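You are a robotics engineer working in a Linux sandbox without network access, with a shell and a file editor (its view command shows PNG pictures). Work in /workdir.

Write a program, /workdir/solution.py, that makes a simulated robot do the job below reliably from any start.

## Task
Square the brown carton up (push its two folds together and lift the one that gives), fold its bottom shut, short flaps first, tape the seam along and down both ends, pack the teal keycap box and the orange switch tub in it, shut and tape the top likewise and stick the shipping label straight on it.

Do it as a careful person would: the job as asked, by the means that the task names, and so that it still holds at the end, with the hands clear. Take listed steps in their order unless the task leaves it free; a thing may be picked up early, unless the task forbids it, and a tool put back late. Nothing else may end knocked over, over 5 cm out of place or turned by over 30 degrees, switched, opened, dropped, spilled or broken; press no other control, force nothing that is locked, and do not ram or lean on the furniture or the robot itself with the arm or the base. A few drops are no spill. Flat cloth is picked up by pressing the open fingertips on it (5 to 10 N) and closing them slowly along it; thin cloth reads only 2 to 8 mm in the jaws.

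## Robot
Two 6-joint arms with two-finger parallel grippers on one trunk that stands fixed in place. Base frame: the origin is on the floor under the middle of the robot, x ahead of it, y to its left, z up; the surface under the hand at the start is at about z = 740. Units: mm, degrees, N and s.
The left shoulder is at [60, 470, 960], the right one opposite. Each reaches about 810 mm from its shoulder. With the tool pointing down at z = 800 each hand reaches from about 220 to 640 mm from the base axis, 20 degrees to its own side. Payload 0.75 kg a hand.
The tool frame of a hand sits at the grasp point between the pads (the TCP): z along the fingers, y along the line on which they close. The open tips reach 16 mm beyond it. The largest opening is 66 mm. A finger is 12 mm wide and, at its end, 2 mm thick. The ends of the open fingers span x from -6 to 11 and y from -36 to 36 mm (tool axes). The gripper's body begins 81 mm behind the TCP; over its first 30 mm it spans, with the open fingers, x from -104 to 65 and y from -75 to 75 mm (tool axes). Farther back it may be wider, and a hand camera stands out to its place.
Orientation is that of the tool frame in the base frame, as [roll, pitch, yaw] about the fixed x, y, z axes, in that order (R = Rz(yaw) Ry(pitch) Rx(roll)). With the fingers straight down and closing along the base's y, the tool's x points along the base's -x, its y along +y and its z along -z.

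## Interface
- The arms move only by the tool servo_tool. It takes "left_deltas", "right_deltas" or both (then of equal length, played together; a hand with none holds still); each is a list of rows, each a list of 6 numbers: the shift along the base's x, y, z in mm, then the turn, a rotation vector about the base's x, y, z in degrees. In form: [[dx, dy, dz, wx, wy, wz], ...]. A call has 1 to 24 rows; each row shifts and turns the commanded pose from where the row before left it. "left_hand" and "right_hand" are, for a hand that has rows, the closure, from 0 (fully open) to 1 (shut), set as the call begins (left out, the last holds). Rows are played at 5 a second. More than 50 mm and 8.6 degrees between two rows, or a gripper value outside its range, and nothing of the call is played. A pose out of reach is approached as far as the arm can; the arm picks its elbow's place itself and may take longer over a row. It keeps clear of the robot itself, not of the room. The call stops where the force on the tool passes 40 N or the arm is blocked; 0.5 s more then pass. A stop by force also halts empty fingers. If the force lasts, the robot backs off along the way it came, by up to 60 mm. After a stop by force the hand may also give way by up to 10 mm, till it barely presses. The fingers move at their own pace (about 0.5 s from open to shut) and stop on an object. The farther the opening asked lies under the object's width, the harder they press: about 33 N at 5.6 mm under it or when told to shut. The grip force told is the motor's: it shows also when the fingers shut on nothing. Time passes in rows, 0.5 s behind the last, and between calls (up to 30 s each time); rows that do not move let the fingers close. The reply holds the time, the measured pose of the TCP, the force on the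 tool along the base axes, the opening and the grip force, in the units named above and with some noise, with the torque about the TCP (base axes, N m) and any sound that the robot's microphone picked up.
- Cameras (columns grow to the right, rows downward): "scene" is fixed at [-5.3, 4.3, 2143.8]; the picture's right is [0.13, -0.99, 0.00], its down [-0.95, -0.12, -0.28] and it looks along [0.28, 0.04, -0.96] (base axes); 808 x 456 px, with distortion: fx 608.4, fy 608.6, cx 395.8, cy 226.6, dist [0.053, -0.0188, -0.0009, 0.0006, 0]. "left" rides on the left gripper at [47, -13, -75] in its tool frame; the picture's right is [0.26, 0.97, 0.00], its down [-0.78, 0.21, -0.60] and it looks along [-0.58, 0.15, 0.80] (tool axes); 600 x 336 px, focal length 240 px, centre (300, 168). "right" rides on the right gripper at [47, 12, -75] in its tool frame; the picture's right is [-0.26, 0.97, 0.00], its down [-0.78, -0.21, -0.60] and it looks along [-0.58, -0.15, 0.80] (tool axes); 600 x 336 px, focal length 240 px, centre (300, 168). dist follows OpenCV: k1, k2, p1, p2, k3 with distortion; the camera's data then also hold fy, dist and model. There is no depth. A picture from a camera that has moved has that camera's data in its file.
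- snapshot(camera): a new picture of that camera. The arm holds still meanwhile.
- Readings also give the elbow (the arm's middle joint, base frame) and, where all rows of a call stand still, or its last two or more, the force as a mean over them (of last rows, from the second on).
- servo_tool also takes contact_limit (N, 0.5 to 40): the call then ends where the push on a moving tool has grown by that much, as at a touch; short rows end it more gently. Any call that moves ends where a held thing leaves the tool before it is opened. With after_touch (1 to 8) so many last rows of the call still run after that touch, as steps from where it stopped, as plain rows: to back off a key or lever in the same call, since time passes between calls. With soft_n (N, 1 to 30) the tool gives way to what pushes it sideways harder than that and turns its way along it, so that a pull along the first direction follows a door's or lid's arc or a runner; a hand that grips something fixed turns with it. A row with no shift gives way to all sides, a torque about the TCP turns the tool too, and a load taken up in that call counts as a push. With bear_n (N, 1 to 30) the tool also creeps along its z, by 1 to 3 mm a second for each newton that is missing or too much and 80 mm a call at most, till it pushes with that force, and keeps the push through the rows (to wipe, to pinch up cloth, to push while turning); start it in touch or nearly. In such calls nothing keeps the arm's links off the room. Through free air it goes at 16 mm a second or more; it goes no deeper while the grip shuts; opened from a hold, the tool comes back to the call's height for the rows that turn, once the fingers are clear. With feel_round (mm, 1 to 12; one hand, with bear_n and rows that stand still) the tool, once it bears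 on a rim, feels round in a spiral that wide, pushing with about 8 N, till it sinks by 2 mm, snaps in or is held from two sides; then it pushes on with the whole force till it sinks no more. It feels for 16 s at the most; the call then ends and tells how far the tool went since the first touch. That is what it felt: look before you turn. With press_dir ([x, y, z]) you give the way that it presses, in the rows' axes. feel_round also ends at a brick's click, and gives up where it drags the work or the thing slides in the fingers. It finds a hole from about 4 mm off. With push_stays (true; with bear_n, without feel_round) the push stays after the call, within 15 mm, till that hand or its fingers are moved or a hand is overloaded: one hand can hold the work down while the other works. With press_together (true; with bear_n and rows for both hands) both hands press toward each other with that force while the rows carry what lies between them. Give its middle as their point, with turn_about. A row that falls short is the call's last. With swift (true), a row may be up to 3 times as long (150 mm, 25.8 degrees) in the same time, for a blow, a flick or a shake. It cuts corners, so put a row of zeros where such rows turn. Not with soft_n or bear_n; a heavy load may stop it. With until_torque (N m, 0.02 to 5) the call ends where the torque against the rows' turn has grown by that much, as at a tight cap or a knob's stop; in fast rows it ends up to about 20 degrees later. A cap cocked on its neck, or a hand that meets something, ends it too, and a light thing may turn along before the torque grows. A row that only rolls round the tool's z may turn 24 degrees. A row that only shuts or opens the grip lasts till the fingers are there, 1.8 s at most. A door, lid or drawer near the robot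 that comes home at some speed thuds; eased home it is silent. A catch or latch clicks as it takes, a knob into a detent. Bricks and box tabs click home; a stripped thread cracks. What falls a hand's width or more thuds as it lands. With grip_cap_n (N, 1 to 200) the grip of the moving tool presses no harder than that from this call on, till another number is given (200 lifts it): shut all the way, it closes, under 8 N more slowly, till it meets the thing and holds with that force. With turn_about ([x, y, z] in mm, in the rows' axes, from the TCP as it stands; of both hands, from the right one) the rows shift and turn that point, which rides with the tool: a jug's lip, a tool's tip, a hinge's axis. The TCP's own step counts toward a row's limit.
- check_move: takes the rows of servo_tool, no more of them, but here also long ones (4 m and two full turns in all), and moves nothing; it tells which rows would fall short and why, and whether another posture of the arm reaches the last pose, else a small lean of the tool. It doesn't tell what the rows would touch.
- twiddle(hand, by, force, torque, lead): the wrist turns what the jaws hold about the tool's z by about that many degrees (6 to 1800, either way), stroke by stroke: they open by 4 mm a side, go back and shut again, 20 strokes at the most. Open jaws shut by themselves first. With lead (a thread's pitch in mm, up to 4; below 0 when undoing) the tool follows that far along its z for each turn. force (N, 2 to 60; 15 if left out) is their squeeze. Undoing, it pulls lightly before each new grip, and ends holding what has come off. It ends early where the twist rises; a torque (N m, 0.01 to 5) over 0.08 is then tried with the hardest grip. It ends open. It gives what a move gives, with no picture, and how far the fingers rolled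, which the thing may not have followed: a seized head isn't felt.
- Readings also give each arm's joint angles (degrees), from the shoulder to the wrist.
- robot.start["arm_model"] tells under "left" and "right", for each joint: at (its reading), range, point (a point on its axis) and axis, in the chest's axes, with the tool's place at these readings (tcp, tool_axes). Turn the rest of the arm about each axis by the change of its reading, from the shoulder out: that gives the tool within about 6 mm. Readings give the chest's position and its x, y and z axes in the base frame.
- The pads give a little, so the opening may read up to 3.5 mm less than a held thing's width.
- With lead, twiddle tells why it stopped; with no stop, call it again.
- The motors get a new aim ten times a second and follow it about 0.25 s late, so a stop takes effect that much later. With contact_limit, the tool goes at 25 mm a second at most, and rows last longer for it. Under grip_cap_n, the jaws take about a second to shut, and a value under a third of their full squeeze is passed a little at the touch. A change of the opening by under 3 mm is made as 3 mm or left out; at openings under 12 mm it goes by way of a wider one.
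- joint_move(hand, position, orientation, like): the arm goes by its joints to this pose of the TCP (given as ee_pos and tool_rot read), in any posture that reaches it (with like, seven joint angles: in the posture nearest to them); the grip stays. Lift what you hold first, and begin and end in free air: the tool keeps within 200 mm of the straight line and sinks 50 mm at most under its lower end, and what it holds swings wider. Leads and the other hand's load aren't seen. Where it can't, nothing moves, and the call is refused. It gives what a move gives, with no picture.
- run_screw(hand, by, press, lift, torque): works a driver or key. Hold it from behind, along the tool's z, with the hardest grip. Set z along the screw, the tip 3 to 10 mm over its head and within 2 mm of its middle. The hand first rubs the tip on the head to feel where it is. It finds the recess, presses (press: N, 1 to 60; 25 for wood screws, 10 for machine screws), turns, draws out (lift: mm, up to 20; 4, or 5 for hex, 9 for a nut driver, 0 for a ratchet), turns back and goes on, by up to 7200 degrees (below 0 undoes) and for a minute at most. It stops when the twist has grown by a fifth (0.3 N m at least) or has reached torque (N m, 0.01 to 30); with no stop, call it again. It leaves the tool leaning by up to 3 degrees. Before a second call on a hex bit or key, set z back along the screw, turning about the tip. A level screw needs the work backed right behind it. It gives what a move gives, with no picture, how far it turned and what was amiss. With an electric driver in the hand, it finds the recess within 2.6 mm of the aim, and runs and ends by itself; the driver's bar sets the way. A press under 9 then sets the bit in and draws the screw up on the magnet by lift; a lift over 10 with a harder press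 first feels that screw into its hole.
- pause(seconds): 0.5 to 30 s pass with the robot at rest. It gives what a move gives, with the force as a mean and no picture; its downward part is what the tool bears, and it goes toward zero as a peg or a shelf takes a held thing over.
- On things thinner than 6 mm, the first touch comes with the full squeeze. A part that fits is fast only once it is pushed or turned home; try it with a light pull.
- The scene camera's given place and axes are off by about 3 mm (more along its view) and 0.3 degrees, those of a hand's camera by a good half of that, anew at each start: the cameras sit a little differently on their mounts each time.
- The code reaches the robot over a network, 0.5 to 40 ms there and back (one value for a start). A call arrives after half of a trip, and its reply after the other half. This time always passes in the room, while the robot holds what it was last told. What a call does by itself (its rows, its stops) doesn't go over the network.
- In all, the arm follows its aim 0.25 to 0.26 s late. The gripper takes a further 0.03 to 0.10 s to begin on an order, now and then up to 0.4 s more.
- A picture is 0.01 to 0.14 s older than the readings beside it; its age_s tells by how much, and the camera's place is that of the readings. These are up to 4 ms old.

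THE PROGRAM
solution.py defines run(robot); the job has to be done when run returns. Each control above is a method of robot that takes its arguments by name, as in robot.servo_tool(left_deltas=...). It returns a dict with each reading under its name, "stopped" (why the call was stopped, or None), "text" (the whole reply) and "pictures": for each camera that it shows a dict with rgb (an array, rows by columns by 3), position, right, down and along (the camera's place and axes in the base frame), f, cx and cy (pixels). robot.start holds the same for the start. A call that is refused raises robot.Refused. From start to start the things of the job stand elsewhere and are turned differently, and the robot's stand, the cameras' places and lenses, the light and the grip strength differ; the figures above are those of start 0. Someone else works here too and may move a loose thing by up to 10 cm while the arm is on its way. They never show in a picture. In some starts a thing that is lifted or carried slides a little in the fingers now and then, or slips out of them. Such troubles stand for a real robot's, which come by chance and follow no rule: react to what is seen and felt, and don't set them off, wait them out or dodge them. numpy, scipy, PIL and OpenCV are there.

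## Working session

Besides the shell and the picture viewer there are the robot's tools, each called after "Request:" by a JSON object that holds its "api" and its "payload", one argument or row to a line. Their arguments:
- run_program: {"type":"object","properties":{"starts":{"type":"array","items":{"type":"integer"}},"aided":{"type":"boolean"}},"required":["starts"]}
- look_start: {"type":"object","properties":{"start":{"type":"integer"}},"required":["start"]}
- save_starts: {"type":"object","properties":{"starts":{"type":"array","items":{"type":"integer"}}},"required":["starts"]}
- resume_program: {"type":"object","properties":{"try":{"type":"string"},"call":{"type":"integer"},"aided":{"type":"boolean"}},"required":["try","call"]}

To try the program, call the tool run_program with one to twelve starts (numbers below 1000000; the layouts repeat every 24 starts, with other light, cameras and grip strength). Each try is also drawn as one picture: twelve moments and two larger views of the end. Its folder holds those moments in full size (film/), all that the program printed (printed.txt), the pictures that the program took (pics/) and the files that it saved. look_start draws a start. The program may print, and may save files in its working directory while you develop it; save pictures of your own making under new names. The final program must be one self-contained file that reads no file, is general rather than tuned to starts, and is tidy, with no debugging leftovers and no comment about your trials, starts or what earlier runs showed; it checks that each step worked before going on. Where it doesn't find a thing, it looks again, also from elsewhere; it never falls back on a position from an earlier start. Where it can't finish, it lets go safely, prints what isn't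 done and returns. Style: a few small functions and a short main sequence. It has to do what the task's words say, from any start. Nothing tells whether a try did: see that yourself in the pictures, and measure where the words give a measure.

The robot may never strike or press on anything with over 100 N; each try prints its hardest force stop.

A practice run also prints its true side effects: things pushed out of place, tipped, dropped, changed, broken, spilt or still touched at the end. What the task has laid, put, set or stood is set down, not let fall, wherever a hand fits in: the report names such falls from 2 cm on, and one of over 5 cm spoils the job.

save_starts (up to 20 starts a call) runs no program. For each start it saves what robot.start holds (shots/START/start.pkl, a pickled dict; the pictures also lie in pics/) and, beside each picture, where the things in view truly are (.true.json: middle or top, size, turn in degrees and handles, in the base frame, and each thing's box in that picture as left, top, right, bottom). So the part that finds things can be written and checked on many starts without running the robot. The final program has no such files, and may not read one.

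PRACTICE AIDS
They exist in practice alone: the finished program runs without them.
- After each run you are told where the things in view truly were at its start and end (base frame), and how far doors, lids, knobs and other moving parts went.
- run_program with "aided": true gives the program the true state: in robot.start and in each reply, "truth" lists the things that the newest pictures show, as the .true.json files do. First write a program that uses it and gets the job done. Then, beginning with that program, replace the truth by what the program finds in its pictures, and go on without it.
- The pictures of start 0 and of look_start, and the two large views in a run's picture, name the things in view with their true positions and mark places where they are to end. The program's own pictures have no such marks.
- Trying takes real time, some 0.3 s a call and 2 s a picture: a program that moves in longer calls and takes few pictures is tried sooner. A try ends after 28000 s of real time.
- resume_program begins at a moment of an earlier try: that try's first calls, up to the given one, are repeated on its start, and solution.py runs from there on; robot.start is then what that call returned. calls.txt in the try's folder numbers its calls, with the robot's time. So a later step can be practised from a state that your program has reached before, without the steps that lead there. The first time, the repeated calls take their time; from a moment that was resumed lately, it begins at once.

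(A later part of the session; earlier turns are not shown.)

```bash
cd /workdir; cat s2/f_job.py
```

```text
# ---------------------------------------------------------------- helpers of the steps

def hand(point, along, closing, tip=TIP):
    return tip_at(vec(*point), aim(along, closing), tip)


def pushing(frame, T, *force):
    """A goal from a pose and a force that are both given in a frame."""
    return frame @ T, frame[:3, :3] @ vec(*force)


def together(goals):
    """Paths for some arms, from a list of their joint goals."""
    return {arm: [goal[arm] for goal in goals] for arm in goals[0]}


def poses_of(goals):
    return {arm: goal[0] for arm, goal in goals.items()}


def withdraw(rig):
    """Let go of whatever the hands pinch or press, and draw them back. What they carry is lifted."""
    for arm in rig.arms:
        back = UP if len(arm.held) else -arm.pose[:3, 2]
        ways = back, unit(UP + back), UP, unit(shoulder(arm.side) + 400 * UP - origin(arm.pose))
        away = [T for T in (shifted(arm.pose, way * 70) for way in ways) if room(arm.joints(T)) > 0]
        with contextlib.suppress(Failed):
            if arm.opening > 1.5 and not len(arm.held):
                rig.grip({arm: min(arm.opening + 20, OPEN)})
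            rig.move({arm: (away + [arm.target])[0]}, step=12)


def persist(rig, step, *arguments, tries=4):
    """Do a step; where it goes wrong, draw back, look at the carton and do it anew."""
    for attempt in range(1, tries + 1):
        try:
            if attempt > 1 and rig.carton and FLAT not in rig.places:
                observe(rig, skew=12)
            return step(rig, *arguments)
        except Failed as trouble:
            trouble_note(step, trouble)  # DEV
            withdraw(rig)
            if attempt == tries:
                raise
            print(f"{trouble}: trying again")


def site_scores(rig, sites, needs, cost, but=()):
    """For some frames, how well the worst need is met there. A need has choices of poses in that frame."""
    score = -cost
    for arm, choices, details in needs:
        hopeful = score > -60
        best = margins(rig, arm, sites[hopeful, None, None] @ choices, but=but, **details).max(1)
        score[hopeful] = np.minimum(score[hopeful], best - cost[hopeful])
    site_note(rig, sites, score, cost, needs, but)  # DEV
    return score


def better_site(rig, scores_at, here, *ranges, tolerance=5):
    """The best of all sites in some ranges of x, y and yaw; None if the present place is about as good."""
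    sites = np.r_[[here], level(*combinations(*ranges))]
    scores = scores_at(rig, sites)
    return sites[scores.argmax()] if scores[0] < scores.max() - tolerance else None


def remoteness(sites, x, y, yaw, per_degree):
    return norm(vec(origin(sites)[:, 0] - x, origin(sites)[:, 1] - y, per_degree * wrap(yaw_of(sites) - yaw))) / 25


def footprint_gaps(rig, frames, half_length, half_width, but=(), height=15):
    """How far a rectangle keeps from everything but the table's top, at each of some frames."""
    outline = dashed(rectangle(-half_length, half_length, -half_width, half_width, height))[::2, 0]
    return distances(apply(frames, outline), surroundings(rig, but)[1:]).min(-1)


# ---------------------------------------------------------------- carrying the keycap box and the tub

HOVER = 125
WIDTHS = {KEYCAPS: 48, TUB: 51}
GRASPS = {KEYCAPS: [tip_at(vec(x, 0, 15), rot_z(turn) @ rot_y(180 + tilt))
                    for x in (-15, 0, 15) for turn in (0, 180) for tilt in (-20, -10, 0, 10, 20)],
          TUB: [pose((0, 0, 50), rot_z(turn) @ rot_y(180 + tilt)) for turn in range(0, 360, 30) for tilt in (-20, -10, 0, 10)]}
SHAPES = {KEYCAPS: [(x, 0, 16, 26) for x in (-45, -15, 15, 45)], TUB: [(0, 0, 20, 30), (0, 0, 42, 30)]}


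def in_tool(grasp, spheres):
    return np.c_[apply(inverse(grasp), np.array(spheres)[:, :3]), np.array(spheres)[:, 3]]


def approach(rig, arm, name, plan):
    """Hover over a thing until it shows where the plan has it. plan makes a list of poses that begins with the grasp."""
    for _ in range(4):
        expected = rig.places[name]
        poses = plan(expected)
        found = locate(rig, name, views_from(rig, {arm: raised(poses[0], HOVER)}))
        period = {KEYCAPS: 180, TUB: 1e-3}.get(name, 360)
        turn = wrap(yaw_of(found) - yaw_of(expected), period)
        rig.places[name] = found = pose(origin(found), rot_z(yaw_of(expected) + turn))
        if norm(origin(found) - origin(expected)) < 15 and abs(turn) < 10 and norm(origin(arm.pose) - origin(poses[0])) < 140:
            return [found @ inverse(expected) @ poses[0], *poses[1:]]
    raise Failed(f"the {name} does not stay in one place")


def check_grip(arm, name, width):
    if abs(arm.opening - width) > 6:
        arm.hold()
        raise Failed(f"the {name} is not in the fingers")


def hover_over_carton(rig, T):
    """Bring the right hand's load to a pose over the carton and see whether that is still there. Returns how it was moved."""
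    start = rig.carton.frame
    for _ in range(3):
        moved = rig.carton.frame @ inverse(start)
        travel(rig, {rig.right: moved @ T})
        found = rig.carton.sought(views_of_carton(rig, [rig.left]))
        if not found or norm(difference(rig.carton.frame, found.frame)) < 8:
            return moved
        rig.carton = found
    raise Failed("the carton does not stay in one place")


def set_down(rig, arm, name, put, entry, spare):
    rig.settle(arm)
    rig.follow({arm: [raised(put, 45), raised(put, 22)]}, step=15)
    rig.settle(arm)
    check_grip(arm, name, WIDTHS[name])
    rig.move({arm: put}, step=6)
    arm.hold()
    rig.grip({arm: min(WIDTHS[name] + spare, OPEN)})
    rig.follow({arm: [raised(put, 45), shifted(put, entry)]}, step=15)


def carry(rig, arm, name, goals, entry=60 * UP, spare=15):
    """Pick a thing up and set it down at the best of some poses, to which it comes from a given offset."""
    around, grasps = rig.carton.blocks() if rig.carton else [], np.array(GRASPS[name])
    puts = np.array(goals) @ grasps[:, None]
    scores = margins(rig, arm, np.stack([puts, raised(puts, 45), shifted(puts, entry)], 2), [around] * 3, WIDTHS[name] + spare, [name])

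    def plan(place):
        picks = np.stack([raised(place @ grasps, up) for up in (0, HOVER)], 1)
        both = np.minimum(margins(rig, arm, picks, [around], OPEN, [name]), scores.max(1))
        best = pick_best(arm, both)
        return picks[best, 0], puts[best, scores[best].argmax()]

    pick, put = approach(rig, arm, name, plan)
    grasp = inverse(rig.places[name]) @ pick
    rig.move({arm: raised(pick, 45)})
    rig.settle(arm)
    rig.move({arm: pick}, step=10)
    rig.grip({arm: 0})
    check_grip(arm, name, WIDTHS[name])
    arm.hold(in_tool(grasp, SHAPES[name]))
    place = rig.places.pop(name)
    try:
        rig.move({arm: raised(pick, 50)}, step=15)
        if rig.carton:
            put = hover_over_carton(rig, shifted(put, entry)) @ put
        else:
            travel(rig, {arm: shifted(put, entry)})
        set_down(rig, arm, name, put, entry, spare)
        place = put @ inverse(grasp)
    except Failed:
        if len(arm.held):
            withdraw(rig)
            travel(rig, {arm: raised(pick, 60)})
            set_down(rig, arm, name, pick, 60 * UP, spare)
        raise
    finally:
        rig.places[name] = place


def free_spots(rig, name, xs, ys, wish, arms):
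    """Poses for a thing near a wished place, on the bare table or on the flat carton, within reach of some arms."""
    spots = level(*combinations(xs, ys, range(0, 180, 30)))
    half = vec(*THINGS[name].boxes[0][1][:2])
    things = [block(T, (-75, -65, -9), (100, 65, 9)) for T in rig.places.values()]
    clutter = rig.clutter[(distances(rig.clutter, things) > 0) & (rig.clutter[:, 1] < ys[-1] + 120)][::3]
    bare = (np.abs(apply(inverse(spots), clutter)[..., :2]) - half).max(-1).min(-1)
    on_flat = (np.abs(apply(inverse(rig.places.get(FLAT, np.eye(4))), origin(spots))[:, :2]) < (175, 115) - half[0]).all(1)
    gap = np.where(on_flat, np.minimum(footprint_gaps(rig, spots, *half, [name, FLAT]), 55), footprint_gaps(rig, spots, *half, [name]))
    stretch = sum(np.maximum(norm((origin(spots) - shoulder(arm.side))[:, :2]) - 570, 0) for arm in arms)
    best = (np.minimum(np.minimum(bare, 25), gap - 45) - norm(origin(spots)[:, :2] - wish) / 8 - stretch).argmax()
    return [spots[best] @ pose((0, 0, 9 * on_flat[best]), rot_z(turn)) for turn in range(0, 360, 180 if name == KEYCAPS else 45)]


def set_aside(rig, name):
    """Move a thing to the right of where the carton is handled, by way of the left hand if need be."""
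    picks = np.stack([raised(rig.places[name] @ np.array(GRASPS[name]), up) for up in (0, HOVER)], 1)
    if margins(rig, rig.right, picks, (), OPEN, [name]).max() < 3:
        spots = free_spots(rig, name, np.arange(rig.edge + 40, 520, 20), range(-140, 100, 20), (380, -20), rig.arms)
        carry(rig, rig.left, name, spots)
        park(rig, rig.left)
    wish = (rig.edge + 130, -330) if name == KEYCAPS else (rig.edge + 260, -330)
    carry(rig, rig.right, name, free_spots(rig, name, np.arange(rig.edge + 40, 620, 20), range(-440, -230, 20), wish, [rig.right]))


# ---------------------------------------------------------------- squaring the carton up

PAD = vec(2.5, -33, 16)  # the end of one finger of the open hand
FRONT_WALL = pose((-75, 0, 0))  # the middle of the wall that stays on the table, in the flat carton's frame
CLAMP_SPINS = vec(0, 180, -30, 30, 150, 210)


def fold_poses(gap, heights=(3, 6), angle=0):
    """The left hand as a stop at one fold and a right finger at the other, which is lifted by an angle."""
    late, tilt, radius = max(0, angle - 30) / 60, 25 + angle / 4, gap + np.interp(angle, (9, 16, 45, 90), (149, 147, 145, 146))
    return (hand((-107 - gap, 0, heights[0]), (sin(tilt), 0, -cos(tilt)), (-1, 0, 0)),
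            hand((105 + radius * cos(angle), 0, radius * sin(angle) + heights[1] * (1 - late)),
                 (-sin(20 - 13 * late), .55 * late, -cos(20 - 13 * late)), (-1, 0, 0), PAD))


def wedge_pose(angle):
    """The left hand as it bends a short bottom flap into the lying carton."""
    way = 5 + angle / 2.8
    return hand((-105 + 52 * sin(angle) - 7 * cos(angle), -45 - 52 * cos(angle) - 7 * sin(angle), 45),
                (cos(way) * sin(60), sin(way) * sin(60), -cos(60)), (-1, 0, 0))


def clamp_pose(side, gap, spin, lying=False):
    """An open hand against a short wall, in a frame in the middle of the carton, which leans to the right as it lies."""
    tilt = 10 * (lying and side > 0)
    return hand((-side * (105 + gap), 0, 0), (side * cos(tilt), 0, -sin(tilt)), rot_x(spin) @ UP)


def standing_way(wall, skew=10):
    """Frames of the carton's middle from lying to standing."""
    lying = wall @ pose((90 * sin(skew), -10, 92))
    standing = shifted(lying, (10, 0, 39)) @ pose(axes=rot_x(-90))
    return [lying, *(raised(lying, 120) @ pose(axes=rot_x(-15 * k)) for k in range(7)), raised(standing, 15), raised(standing, -2)]


def clamp_choices(side, way):
    stations = (1, 45), (0, 45), (0, 0), (3, 0), (5, 0), (-1, 0), (-1, 40), (-3, 50)
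    return np.array([[way[i] @ clamp_pose(side, gap, spin, i == 0) for i, gap in stations] for spin in CLAMP_SPINS])


def squaring_scores(rig, sites):
    needs = [(rig.left, FRONT_WALL @ np.array([[fold_poses(16, (12, 0))[0], wedge_pose(0), wedge_pose(115)]]), {}),
             (rig.right, FRONT_WALL @ np.array([[fold_poses(16, (0, 12))[1], fold_poses(0, angle=90)[1]]]), {"opening": OPEN})]
    needs += [(arm, clamp_choices(arm.side, standing_way(FRONT_WALL)), {"opening": OPEN}) for arm in rig.arms]
    cramped = np.maximum(12 - np.minimum(footprint_gaps(rig, sites, 181, 120, [FLAT]), origin(sites)[:, 0] - rig.edge - 90), 0)
    return site_scores(rig, sites, needs, cramped + remoteness(sites, 380, 110, -100, 7), [FLAT])


PRESS_POINTS = vec(*combinations((-160, -80, 15, 90, 160), (-95, 0, 95)), 9)  # on the flat carton


def press_pose(arm, points):
    """The shut hand on level things, leaning a little so that it reaches both near and far."""
    x, y, _ = np.moveaxis(points - shoulder(arm.side), -1, 0)
    lean = np.interp(np.hypot(x, y), (250, 600), (8, -12))
    return tip_at(points, rot_z(bearing(x, y)) @ rot_y(lean) @ rot_z(-bearing(x, y)) @ rot_y(180))


def press_pairs(rig, frames, spare=0):
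    """For poses of the flat carton: with which pairs of points under the left and right hands it can be turned."""
    points = np.float32(apply(frames, PRESS_POINTS))
    left, right = ((np.abs(norm((points - shoulder(arm.side))[..., :2]) - 440) < 195 - spare) & (points[..., 0] > rig.edge + 8 + spare)
                   for arm in rig.arms)
    return (left[..., :, None] & right[..., None, :] & (points[..., :, None, 1] - points[..., None, :, 1] > 120 + spare)
            & (norm(PRESS_POINTS[:, None] - PRESS_POINTS) > 230))


def sliding_way(rig, start, goal):
    """Poses through which the flat carton can slide to a goal without touching anything."""
    start, goal = (np.r_[origin(T)[:2], yaw_of(T)] for T in (start, goal))
    start[2] = goal[2] + wrap(start[2] - goal[2])
    states = vec(*np.meshgrid(goal[0] + 15 * np.arange(-6, 20), goal[1] + 15 * np.arange(-14, 26),
                              np.linspace(goal[2], start[2], int(abs(start[2] - goal[2]) / 9) + 2), indexing="ij"))
    frames, moves = level(*np.moveaxis(states, -1, 0)), list(itertools.product((-1, 0, 1), repeat=3))
    clear = np.minimum(footprint_gaps(rig, frames, 181, 120, [FLAT]), states[..., 0] - rig.edge - 50)
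    pairs = np.packbits(press_pairs(rig, frames, 12).reshape(*clear.shape, -1), -1)
    tolls = [(1 + np.maximum(20 - clear, 0) ** 2 / 30) * (norm(move) or 1e6)
             + 500 * abs(move[2]) * ~(pairs & np.roll(pairs, np.negative(move), (0, 1, 2))).any(-1) for move in moves]
    rest = np.full(clear.shape, 1e9)
    rest[6, 14, 0] = 0
    for _ in range(70):
        around = np.lib.stride_tricks.sliding_window_view(np.pad(rest, 1, constant_values=1e9), clear.shape)
        ahead = around.reshape(-1, *clear.shape) + tolls
        rest = np.minimum(rest, ahead.min(0))
    cells = [np.unravel_index(norm((states - start) * (1, 1, 100)).argmin(), clear.shape)]
    while rest[cells[-1]] and len(cells) < 70:
        cells.append(tuple(np.add(cells[-1], moves[ahead[(slice(None), *cells[-1])].argmin()])))
    log('slide clearance', min(clear[cell] for cell in cells).round(), len(cells), round(rest[cells[0]]), *[np.int32(states[cell]) for cell in cells[::5]])  # DEV
    return level(*np.array([start] + [states[cell] for cell in cells[1:] or cells]).T)


def slide_flat(rig, way):
    """Slide the flat carton along the first stretch of a way: with two fingertips, or straight with one."""
    lengths = np.cumprod(press_pairs(rig, way), 0).sum(0)
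    apart = norm(PRESS_POINTS[:, None] - PRESS_POINTS)
    pair = np.unravel_index((lengths * (apart + 200)).argmax(), lengths.shape)
    straight = np.sum(np.abs(yaw_of(way) - yaw_of(way[0])) < 0.01)
    if max(lengths[pair], straight) < 2:
< truncated lines 298-318 >
...te = better_site(rig, squaring_scores, place, np.arange(rig.edge + 105, 470, 15), range(40, 260, 15), (-92, -100, -108, -116))
        if site is None:
            return place
        slide_flat(rig, sliding_way(rig, place, site))
    raise Failed("the flat carton does not slide to a free place")


def push_folds(rig):
    """Push the two folds together and lift the one that gives until the walls stand. Returns the lower wall's frame."""
    wall = place_flat(rig) @ FRONT_WALL

    def both(gap, heights, push=0, angle=0, down=0):
        return {arm: pushing(wall, T, arm.side * push, 0, -down) for arm, T in zip(rig.arms, fold_poses(gap, heights, angle))}

    def tips():
        return np.array([apply(rig.left.pose, TIP), apply(rig.right.pose, PAD)])

    def span():
        return norm(np.subtract(*tips()))

    travel(rig, poses_of(both(16, (70, 70))), {rig.left: 0, rig.right: OPEN})
    rig.move(both(16, (10, 10)))
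    rig.move(both(16, (-6, -6), down=3), step=5)
    wanted = tips()[:, 2] + (3.5, 6)
    heights = wanted - TABLE
    for _ in range(8):
        rig.move(both(14, heights + 10))
        for goals in (both(6, heights), both(0, heights, 3), both(0, heights, 21)):
            rig.move(goals, step=4)
            miss = wanted - tips()[:, 2]
            log('fold miss', miss, 'span', round(span(), 1))  # DEV
            if span() < 345:
                rig.move(both(14, heights + 2), step=8)
                raise Failed("the fingers slid over the folds")
            if np.abs(miss).max() > 2.2:
                heights = heights + miss
                break
        else:
            before = span()
            rig.move(both(0, heights, 21, 9), step=5, batch=1)
            rig.follow(together([both(0, heights, 17, 16), both(0, heights, 10, 28)]), step=10, batch=1)
            log('gain', round(before - span(), 1))  # DEV
            if 5 < before - span() < 25:
                rig.follow(together([both(0, heights, push, angle) for push, angle in ((5, 45), (3, 60), (2, 75), (2, 90))]), step=8)
                return wall
            rig.move(both(0, heights, 5), step=10)
        rig.move(both(14, heights + 2), step=6)
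    raise Failed("no fold of the flat carton gives")


def wedge_open(rig, wall):
    """While the right finger holds the walls up, bend a short flap in so that they stay so."""
    left, right = rig.arms
    rig.move({right: pushing(wall, fold_poses(-6, (0, 0), 90)[1], -2, 0, -24)}, step=6)
    rig.move({left: wall @ shifted(fold_poses(0, angle=90)[0], (-35, 0, 67))})
    rig.move({left: wall @ shifted(wedge_pose(0), (-30, 0, 40))}, by_joints=True)
    rig.move({left: wall @ shifted(wedge_pose(0), (-12, 0, 0))})
    rig.follow({left: [pushing(wall, wedge_pose(angle), *vec(cos(angle), sin(angle), 0) * min(3, angle / 10))
                       for angle in range(0, 116, 23)]}, step=10, batch=3)
    rig.follow({left: [wall @ T for T in (*map(wedge_pose, (85, 55, 20)), shifted(wedge_pose(0), (-30, 0, 40)))]}, step=15)
    rig.move({right: shifted(right.pose, wall[:3, :3] @ (10, 0, 20))}, step=8)
    rig.move({right: shifted(right.pose, wall[:3, :3] @ (40, 0, 50))})


def square_up(rig):
    rig.carton = None
    wall = push_folds(rig)
    wedge_open(rig, wall)
    rig.carton = LyingCarton(wall, UPSIDE_DOWN, 6, (50, 0, 0, 0))
    observe(rig, skew=15)
    del rig.places[FLAT]


def stand_up(rig):
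    """Take the lying carton between both hands and stand it bottom up."""
    carton = rig.carton
    if not isinstance(carton, LyingCarton):
        return
    lying, *_, standing = way = standing_way(raised(carton.frame, -carton.top), carton.skew)
    spins = {arm: CLAMP_SPINS[best_of(rig, arm, clamp_choices(arm.side, way), (), OPEN, cost=6 * np.abs(sin(CLAMP_SPINS)))]
             for arm in rig.arms}

    def both(frame, gap, push=0):
        return {arm: pushing(frame, clamp_pose(arm.side, gap, spins[arm], frame is lying), arm.side * push, 0, 0) for arm in rig.arms}

    travel(rig, poses_of(both(way[1], 45)), OPEN)
    rig.move(both(lying, 45))
    rig.follow(together([both(lying, 0), both(lying, 0, 9)]), step=8)
    rig.carton = Carton(standing @ pose((0, 0, -17), rot_x(90) @ rot_z(180)), UPSIDE_DOWN, carton.skew, carton.flaps)
    rig.follow(together([both(frame, 0, 9) for frame in way[1:-1]]), step=15, turn=6, batch=12)
    rig.follow(together([both(standing, 0, 9), both(raised(standing, 2), 6)]), step=5)
    rig.follow(together([both(raised(standing, 5), 40), both(way[-3], 50)]), step=15)
    try:
        observe(rig, skew=15)
    except Failed:
        rig.carton = carton
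        raise


# ---------------------------------------------------------------- folding the flaps

LED = 49  # the angle to which the right long flap is led over the short ones


def sprung(angle):
    """The angle to which a flap springs back from an angle that it was creased to."""
    return np.sign(angle) * np.clip(0.6 * abs(angle) - 7, 0, 70)


def push_along(rig, paths):
    """Lead hands along their paths a little at a time, and give up where they are held back."""
    for first in range(0, len(next(iter(paths.values()))), 2):
        rig.follow({arm: path[first:first + 2] for arm, path in paths.items()}, step=10)
        if max(norm(origin(arm.pose) - origin(arm.target)) for arm in paths) > 24:
            raise Failed("a flap is stuck")


class Stroke:
    """A plan for a fingertip that pushes a flap to an angle.

    holds are choices for the hand's pose about that fingertip, and way is the push in the flap's frame."""
    opening = 0

    def __init__(self, rig, arm, carton, flap, end, holds, way, obstacles):
        self.arm, self.carton, self.flap, self.holds, self.way = arm, carton, flap, holds, way
        self.begin, self.end = min(carton.flaps[flap], 50), end
        choices = [self.spot(angle) for angle in np.linspace(self.begin, end, 4)] + [self.start(), self.release()[-1]]
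        self.holds = holds[best_of(rig, arm, np.stack(choices, 1), [obstacles] * 5, self.opening)]

    def spot(self, angle, off=0, up=0):
        point = self.touch(angle) - (off * np.sign(self.way[0]), 0, 0)
        return shifted(self.holds, apply(self.carton.flap(self.flap, angle), point) + up * UP)

    def start(self):
        return self.spot(self.begin, 20, 50)

    def bend(self):
        return [(self.spot(angle), self.carton.flap(self.flap, angle)[:3, :3] @ self.way * min(1, i / 2))
                for i, angle in enumerate(np.linspace(self.begin, self.end, 10))]

    def release(self):
        angles = np.linspace(self.end, sprung(self.end), 4)[1:]
        return [self.spot(angle, 6 if self.end > 100 else 20) for angle in angles] + [self.spot(angles[-1], 20, 50)]


class Tucking(Stroke):
    """Folds a short flap into the carton. It pushes a little toward the corner that sticks out, which squares the carton."""
    force = 4

    def __init__(self, rig, arm, flap):
        self.aside = np.clip(rig.carton.skew / 10, -1, 1)
        other_half = block(rig.carton.flap(flap, 0), (-400, -300, 0), (-107, 90, 400))
        super().__init__(rig, arm, rig.carton, flap, 124, tip_at(0, leaning(10, 20, 28, 36)), self.force * vec(-1, -self.aside / 2, 0),
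                         rig.carton.blocks((1, 3, 5, 7)) + [other_half])

    def touch(self, angle):
        return vec(4 + max(0, 45 - angle) / 4, 20 * self.aside, 48 + max(0, 60 - angle) / 6)


class Backing(Tucking):
    """Stays behind the wall under a short flap, so that the carton does not slide away from the other hand."""
    force = 0.5

    def touch(self, angle):
        return vec(7, 20 * self.aside, -10)

    def spot(self, angle, off=0, up=0):
        return super().spot(0, off, up)


class Spreading(Stroke):
    """Bends a long flap outward."""

    def __init__(self, rig, arm, flap):
        other_half = block(rig.carton.flap(flap, 0), (-400, -300, 0), (-68, 300, 400))
        super().__init__(rig, arm, rig.carton, flap, -85, tip_at(0, leaning(10, 20, 28)), vec(4, 0, 0),
                         rig.carton.blocks((0, 2, 4, 6)) + [other_half])

    def touch(self, angle):
        return vec(-4, 0, 56)


class Shutting(Stroke):
    """Folds a long flap in with the inner finger of the open hand. The outer one ends beside the wall, as a stop."""
    opening = OPEN

    def __init__(self, rig, arm, end):
        super().__init__(rig, arm, rig.carton, LEFT if arm is rig.left else RIGHT, end, straddles(arm.side, rig.carton.frame),
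                         vec(-5, 0, 0), arm_blocks(rig.other(arm)))

    def touch(self, angle):
        return vec(3 + max(0, -angle) / 3, -30 * self.arm.side, 56)


def straddles(side, frame):
    """Poses of an open hand about its inner fingertip, with the outer one lower and farther from the carton's middle."""
    return np.array([tip_at(0, frame[:3, :3] @ rot_x(-20 * side) @ aim(-UP, (0, side * spin, 0)) @ rot_y(lean), PAD * (1, spin, 1))
                     for spin in (1, -1) for lean in range(-30, 31, 10)])


def push_flaps(rig, strokes):
    """Push flaps at once, each with its hand, and let them spring back."""
    travel(rig, {stroke.arm: stroke.start() for stroke in strokes}, strokes[0].opening)
    rig.move({stroke.arm: stroke.spot(stroke.begin, 18) for stroke in strokes})
    push_along(rig, {stroke.arm: stroke.bend() for stroke in strokes})
    let_spring(rig, strokes)


def let_spring(rig, strokes):
    rig.wait()
    rig.follow({stroke.arm: stroke.release() for stroke in strokes}, step=14)
    for stroke in strokes:
        rig.carton.flaps[stroke.flap] = sprung(stroke.end)


def pinch_pose(carton, angle, spin, back=0, inward=0):
    """The right hand round the near end of the right long flap."""
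    return carton.flap(RIGHT, angle) @ hand((-inward, -56 - back * sin(50), 10 + back * cos(50)), (0, sin(50), -cos(50)), (spin, 0, 0))


def pinch_choices(carton):
    return np.array([[pinch_pose(carton, angle, spin, back) for angle, back in ((-10, 0), (LED, 0), (LED, 100))] for spin in (1, -1)])


def lead_long_flap(rig, spin):
    """The short flaps stand up enough to block the long ones: hold them down and lead the right long flap over them."""
    (left, right), carton = rig.arms, rig.carton
    first = np.clip(carton.flaps[RIGHT], -15, 20)

    def on_short(axes, angle, off=4, up=0):
        return tip_at(apply(carton.flap(FAR, angle), (off, 8, 50)) + (up - 2) * UP, axes)

    leaned = Carton(carton.frame, carton.top, carton.skew, (90, carton.flaps[LEFT], 90, LED))
    axes = best_axes(rig, left, lambda axes: [on_short(axes, 95), on_short(axes, 50, 15, 50)],
                     [leaned.blocks((1, 5, 7)) + hand_blocks(pinch_pose(carton, LED, spin))], (10, 20, 28))
    above = pinch_pose(carton, first, spin, inward=5)
    travel(rig, {left: on_short(axes, 50, 15, 50), right: raised(above, 90)}, {left: 0, right: 56})
    rig.settle(right)
    push_along(rig, {left: [on_short(axes, 50, 15), on_short(axes, 75), (on_short(axes, 97), -1.5 * UP)],
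                     right: [raised(above, 45), raised(above, 18), pinch_pose(carton, first, spin)]})
    rig.move({right: pinch_pose(carton, 22, spin)})
    rig.grip({right: 0})
    if right.opening < 1.5:
        raise Failed("the long flap is not between the fingers")
    rig.follow({right: [pinch_pose(carton, angle, spin) for angle in (31, 40, LED)]}, step=10, turn=4, batch=3)
    rig.move({left: on_short(axes, 90, up=100)})
    carton.flaps[[FAR, NEAR, RIGHT]] = 88, 88, LED


def press_flat(rig, arm):
    """Press the long flap on a hand's side flat and keep it so. Returns the stroke."""
    stroke = Shutting(rig, arm, 97)
    travel(rig, {arm: stroke.start()}, OPEN)
    rig.move({arm: stroke.spot(stroke.begin, 18)})
    push_along(rig, {arm: stroke.bend()})
    rig.carton.flaps[stroke.flap] = 90
    return stroke


def crease_long_flaps(rig):
    """Press the long flaps flat in turn, while the other hand holds the short flaps down and the carton in place."""
    (left, right), carton = rig.arms, rig.carton
    if carton.flaps[[LEFT, RIGHT]].max() > 33:
        strokes = [press_flat(rig, arm) for arm in rig.arms[::1 if carton.flaps[LEFT] > carton.flaps[RIGHT] else -1]]
    else:
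        spin = (1, -1)[best_of(rig, right, pinch_choices(carton))]
        lead_long_flap(rig, spin)
        strokes = [press_flat(rig, left)]
        rig.move({right: pinch_pose(carton, LED - 8, spin, inward=-9)}, step=3, grips={right: 38})
        rig.move({right: pinch_pose(carton, LED - 8, spin, 100, -9)}, step=12)
        carton.flaps[RIGHT] = sprung(LED)
        strokes.append(press_flat(rig, right))
    let_spring(rig, strokes)
    carton.flaps[[FAR, NEAR]] = 88


def tuck_short_flaps(rig):
    for _ in range(4):
        angles = rig.carton.flaps
        if angles[[FAR, NEAR]].min() > 52 and abs(rig.carton.skew) < 9:
            return
        push_flaps(rig, [(Backing if angles[flap] > angles[other] + 30 else Tucking)(rig, arm, flap)
                         for arm, flap, other in ((rig.left, FAR, NEAR), (rig.right, NEAR, FAR))])
        observe(rig, skew=15)
    raise Failed("the short flaps do not stay folded")


def fold_long_flaps(rig):
    """Crease both long flaps so that they lean far over the short ones."""
    for _ in range(6):
        angles = rig.carton.flaps[[LEFT, RIGHT]]
        if angles.min() > 35:
            return
        swivel(rig)
        if angles.min() < -18:
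            push_flaps(rig, [Shutting(rig, arm, 8) for arm in rig.arms])
        else:
            crease_long_flaps(rig)
        observe(rig)
    raise Failed("the long flaps do not fold over the short ones")


def swivel(rig, tolerance=5):
    """Draw the open carton by a long flap to where it can be taped."""
    arm = rig.left
    for _ in range(5):
        carton = rig.carton
        site = better_site(rig, taping_scores, raised(carton.frame, -carton.top),
                           np.arange(max(rig.edge + 100, 320), 440, 12), range(-40, 150, 15), range(15, 46, 4), tolerance=tolerance)
        if site is None:
            return
        off = difference(carton.frame, raised(site, carton.top))
        way = stepped(carton.frame, off * np.linspace(0, 1, 5)[:, None]) @ inverse(carton.frame)
        which = RIGHT if carton.flaps[LEFT] > 25 else LEFT
        flap = carton.flap(which, carton.flaps[which])
        pinches = [flap @ pose((0, 0, FLAP - 35), rot_x(tilt) @ aim(-UP, (spin, 0, 0))) for spin in (1, -1) for tilt in (-20, 0, 20)]
        choices = [[pinch @ pose((0, 0, -70)), *(way @ pinch), way[-1] @ pinch @ pose((0, 0, -70))] for pinch in pinches]
        above, *path, away = best_poses(rig, arm, choices, (), 40)
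        travel(rig, {arm: above}, 40)
        rig.move({arm: path[0]}, step=15)
        rig.grip({arm: 0})
        rig.follow({arm: path[1:]}, step=12)
        rig.grip({arm: 30})
        rig.move({arm: away})
        rig.carton = Carton(site, carton.top, carton.skew, carton.flaps)
        observe(rig, skew=abs(carton.skew) + 5)
    raise Failed("the carton does not go where it is to be taped")
```

```bash
cd /workdir; sed -n 296,322p s2/f_job.py; cat s2/b_arm.py; cat s2/h_main.py
```

```text
    straight = np.sum(np.abs(yaw_of(way) - yaw_of(way[0])) < 0.01)
    if max(lengths[pair], straight) < 2:
        raise Failed("the flat carton cannot be turned where it lies")
    if lengths[pair] >= straight:
        points = {arm: apply(way[:lengths[pair]], PRESS_POINTS[i]) for arm, i in zip(rig.arms, pair)}
    else:
        points = {rig.left: apply(way[:straight], (15, 0, 9))}
    paths = {arm: press_pose(arm, along) for arm, along in points.items()}
    travel(rig, {arm: raised(path[0], 60) for arm, path in paths.items()}, 0)
    rig.move({arm: raised(path[0], 14) for arm, path in paths.items()}, step=15)
    rig.move({arm: (path[0], -8 * UP) for arm, path in paths.items()}, step=7)
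    rig.follow({arm: [(b, 3 * unit(origin(b) - origin(a) + 1e-6) - 8 * UP) for a, b in zip(path, path[1:])]
                for arm, path in paths.items()}, step=14, batch=12)
    rig.follow({arm: [(path[-1], -8 * UP), raised(path[-1], 15), raised(path[-1], 70)] for arm, path in paths.items()})
    rig.places[FLAT] = way[len(paths[rig.left]) - 1]


def place_flat(rig):
    """Bring the flat carton to where both hands can square it up."""
    for _ in range(8):
        park(rig, rig.right)
        place = locate(rig, FLAT, views_from(rig, {rig.left: vantage(rig, rig.left, origin(rig.places[FLAT]), 400, (10, 25))}))
        site = better_site(rig, squaring_scores, place, np.arange(rig.edge + 105, 470, 15), range(40, 260, 15), (-92, -100, -108, -116))
        if site is None:
            return place
        slide_flat(rig, sliding_way(rig, place, site))
    raise Failed("the flat carton does not slide to a free place")


# ---------------------------------------------------------------- moving the soft arms

SAG = vec(.8, .16, .165, .6, .3, 3.2)  # degrees that a joint yields per N m
PLAY = vec(.25, .08, .32, .22, .15, .28)  # degrees that friction holds a joint back
PLAY_BY_LOAD = vec(0, .08, .055, 0, .05, 0)
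OPEN = 66


def camera_pose(data):
    u, _, vt = np.linalg.svd(np.stack([data["right"], data["down"], data["along"]], 1))
    return pose(data["position"], u @ vt)


class Arm:
    """One arm: its readings, its calibration, what it holds and what it was last told."""

    def __init__(self, name, side, reply):
        self.name, self.side = name, side
        self.offsets, self.mount = np.zeros(6), np.eye(4)
        self.trim, self.lean = np.zeros(6), np.zeros(6)
        self.push, self.adrift = np.zeros(3), False
        self.hold()
        self.read(reply)
        self.aim = self.q
        self.command = self.command_for(self.q)
        self.eye = inverse(self.reading) @ camera_pose(reply["pictures"][name])

    def hold(self, spheres=(), weight=0.0, weight_at=(0, 0, 0), push_at=(0, 0, 0)):
        """Note what the hand holds: its shape, its weight and where it pushes with it (tool frame)."""
        self.held, self.weight, self.weight_at, self.push_at = np.reshape(spheres, (-1, 4)), weight, weight_at, push_at

    def read(self, reply):
        axes = Rotation.from_euler("xyz", reply[self.name + "_tool_rot"], degrees=True).as_matrix()
        self.reading = pose(reply[self.name + "_ee_pos"], axes)
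        self.q = joints(self.side, self.reading, reply[self.name + "_joint angles"][5] < 0)
        self.opening = reply[self.name + "_grip_width"]

    @property
    def pose(self):
        return forward(self.side, self.q + self.offsets)

    @property
    def posture(self):
        return self.aim + self.offsets

    @property
    def target(self):
        return forward(self.side, self.posture)

    def joints(self, T):
        return joints(self.side, T, self.aim[4] < 0)

    def torques(self, q):
        """The torques that the arm's weight, its load and its push put on the joints."""
        elbow, wrist, T = chain(self.side, q + np.array([-np.eye(6), np.eye(6)]) / 2)
        lifting = (7.6 * elbow + 8.1 * wrist + 4.4 * origin(T) + self.weight * apply(T, self.weight_at)) @ UP
        before, after = lifting + apply(T, self.push_at) @ self.push
        return (before - after) / 1000 / np.radians(1)

    def command_for(self, q):
        """The pose to command so that the joints come to read q."""
        self.lean = np.clip(self.lean + (q - self.aim) / 0.3, -1, 1)
        self.aim, torques = q, self.torques(q)
        return forward(self.side, q - SAG * torques + (PLAY + PLAY_BY_LOAD * np.abs(torques)) * self.lean + self.trim)

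    def leg(self, T, by_joints, count):
        """Evenly spaced postures on the way to the pose T."""
        if room(self.joints(T)) < min(0, room(self.posture) - 1):
            log(self.joints(T))  # DEV
            raise Failed(f"the {self.name} arm does not reach {origin(T).round()}")
        shares = np.linspace(0, 1, count + 1)[:, None]
        if by_joints:
            return self.posture + (self.joints(T) - self.posture) * shares
        return self.joints(stepped(self.target, difference(self.target, T) * shares))

    def rows_needed(self, T, push, by_joints, step, turn):
        poses = forward(self.side, self.leg(T, by_joints, 6))
        parts = 6 * np.array([difference(a, b) for a, b in zip(poses, poses[1:])])
        return int(max(norm(parts[:, :3]).max() / step, norm(parts[:, 3:]).max() / turn, norm(push - self.push) / 4) + .99)

    def commands(self, T, push, by_joints, count):
        found = []
        for q, self.push in zip(self.leg(T, by_joints, count)[1:], np.linspace(self.push, push, count + 1)[1:]):
            found.append(self.command_for(q - self.offsets))
        return found


class Rig:
    """Both arms, and what is known of the table. All poses given to it are true poses."""

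    def __init__(self, robot):
        self.robot = robot
        self.left, self.right = self.arms = Arm("left", 1, robot.start), Arm("right", -1, robot.start)
        self.scene_mount, self.gains = np.eye(4), {}
        self.edge, self.furniture, self.clutter, self.places, self.carton = None, [], None, {}, None
        self.heard = ""

    def other(self, arm):
        return self.right if arm is self.left else self.left

    def ask(self, control, **arguments):
        try:
            reply = getattr(self.robot, control)(**arguments)
        except self.robot.Refused as refusal:
            raise Failed(f"the robot refused a move: {refusal}")
        for arm in self.arms:
            arm.read(reply)
        self.heard += reply["text"].partition("heard:")[2].partition("\n")[0]
        note(self, reply, arguments)  # DEV
        return reply

    def wait(self, seconds=0.5):
        self.ask("pause", seconds=seconds)

    def play(self, commands, grips=None, batch=24):
        """Send lists of commanded poses, one pose a row."""
        hands = {arm.name + "_hand": 1 - opening / OPEN for arm, opening in (grips or {}).items()}
        for first in range(0, len(next(iter(commands.values()))), batch):
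            rows = {arm: rows_between([arm.command] + poses[first:first + batch]) for arm, poses in commands.items()}
            reply = self.ask("servo_tool", **{arm.name + "_deltas": rows[arm].tolist() for arm in rows}, **hands)
            if reply["stopped"] or "out of reach" in reply["text"]:
                for arm in rows:
                    arm.command, arm.aim, arm.push, arm.adrift = arm.reading, arm.q, np.zeros(3), True
                raise Failed(f"a move fell short ({(reply['stopped'] or 'out of reach').split(';')[0].split(' (the')[0]})")
            for arm in rows:
                for row in rows[arm]:
                    arm.command = stepped(arm.command, row)

    def follow(self, paths, step=25.0, turn=5.0, by_joints=False, **options):
        """Lead the arms through their lists of poses, in straight lines or by their joints.

        A pose may come paired with the force that the tool is to exert there."""
        commands = {arm: [] for arm in paths}
        before = {arm: (arm.aim, arm.push) for arm in paths}
        try:
            for goals in zip(*paths.values()):
                goals = {arm: goal if isinstance(goal, tuple) else (goal, np.zeros(3)) for arm, goal in zip(paths, goals)}
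                count = max(1, *(arm.rows_needed(*goal, by_joints, step, turn) for arm, goal in goals.items()))
                for arm, goal in goals.items():
                    commands[arm] += arm.commands(*goal, by_joints, count)
        except Failed:
            for arm in paths:
                arm.aim, arm.push = before[arm]
            raise
        self.play(commands, **options)

    def move(self, targets, **options):
        self.follow({arm: [goal] for arm, goal in targets.items()}, **options)

    def grip(self, openings):
        self.play({arm: [arm.command] for arm in openings}, openings)

    def settle(self, *arms):
        """In free air, trim the commands until the tools are at their targets."""
        for _ in range(3):
            off = [arm for arm in arms if norm(difference(arm.pose, arm.target) * [1, 1, 1, 1.5, 1.5, 1.5]) > 1.2]
            for arm in off:
                error = np.where(np.abs(arm.aim - arm.q) > 0.08, arm.aim - arm.q, 0)
                arm.lean, arm.trim = np.where(error, np.sign(error), arm.lean), np.clip(arm.trim + error, -1.2, 1.2)
            if off:
                self.play({arm: [arm.command_for(arm.aim)] for arm in off})

    def jump(self, arm, posture):
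        """Have the robot itself go to a nearby posture. This passes a straight wrist, and finds the command again after a stop."""
        aim, command = arm.aim, arm.command_for(posture - arm.offsets)
        arm.aim = aim
        self.ask("joint_move", hand=arm.name, position=origin(command).tolist(), like=np.insert(posture, 2, 0).tolist(),
                 orientation=Rotation.from_matrix(command[:3, :3]).as_euler("xyz", True).tolist())
        arm.aim, arm.command, arm.adrift = posture - arm.offsets, command, False


def rows_between(poses):
    rows = np.array([difference(a, b) for a, b in zip(poses, poses[1:])])
    return np.round(rows / np.maximum(1, np.maximum(norm(rows[:, :3]) / 49.5, norm(rows[:, 3:]) / 8.5))[:, None], 3)


# ---------------------------------------------------------------- the job

def clear_table(rig):
    for name in sorted((KEYCAPS, TUB), key=lambda name: origin(rig.places[name])[1]):
        persist(rig, set_aside, name)
    park(rig, rig.right)


def fold_flaps(rig):
    tuck_short_flaps(rig)
    fold_long_flaps(rig)


def fill(rig):
    swivel(rig)
    spread_long_flaps(rig)
    for name in (KEYCAPS, TUB):
        if name in rig.places:
            pack(rig, name)


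STEPS = [survey, clear_table, square_up, stand_up, fold_flaps, tape_seam, turn_over, fill, fold_flaps, tape_seam, stick_label, park]
```

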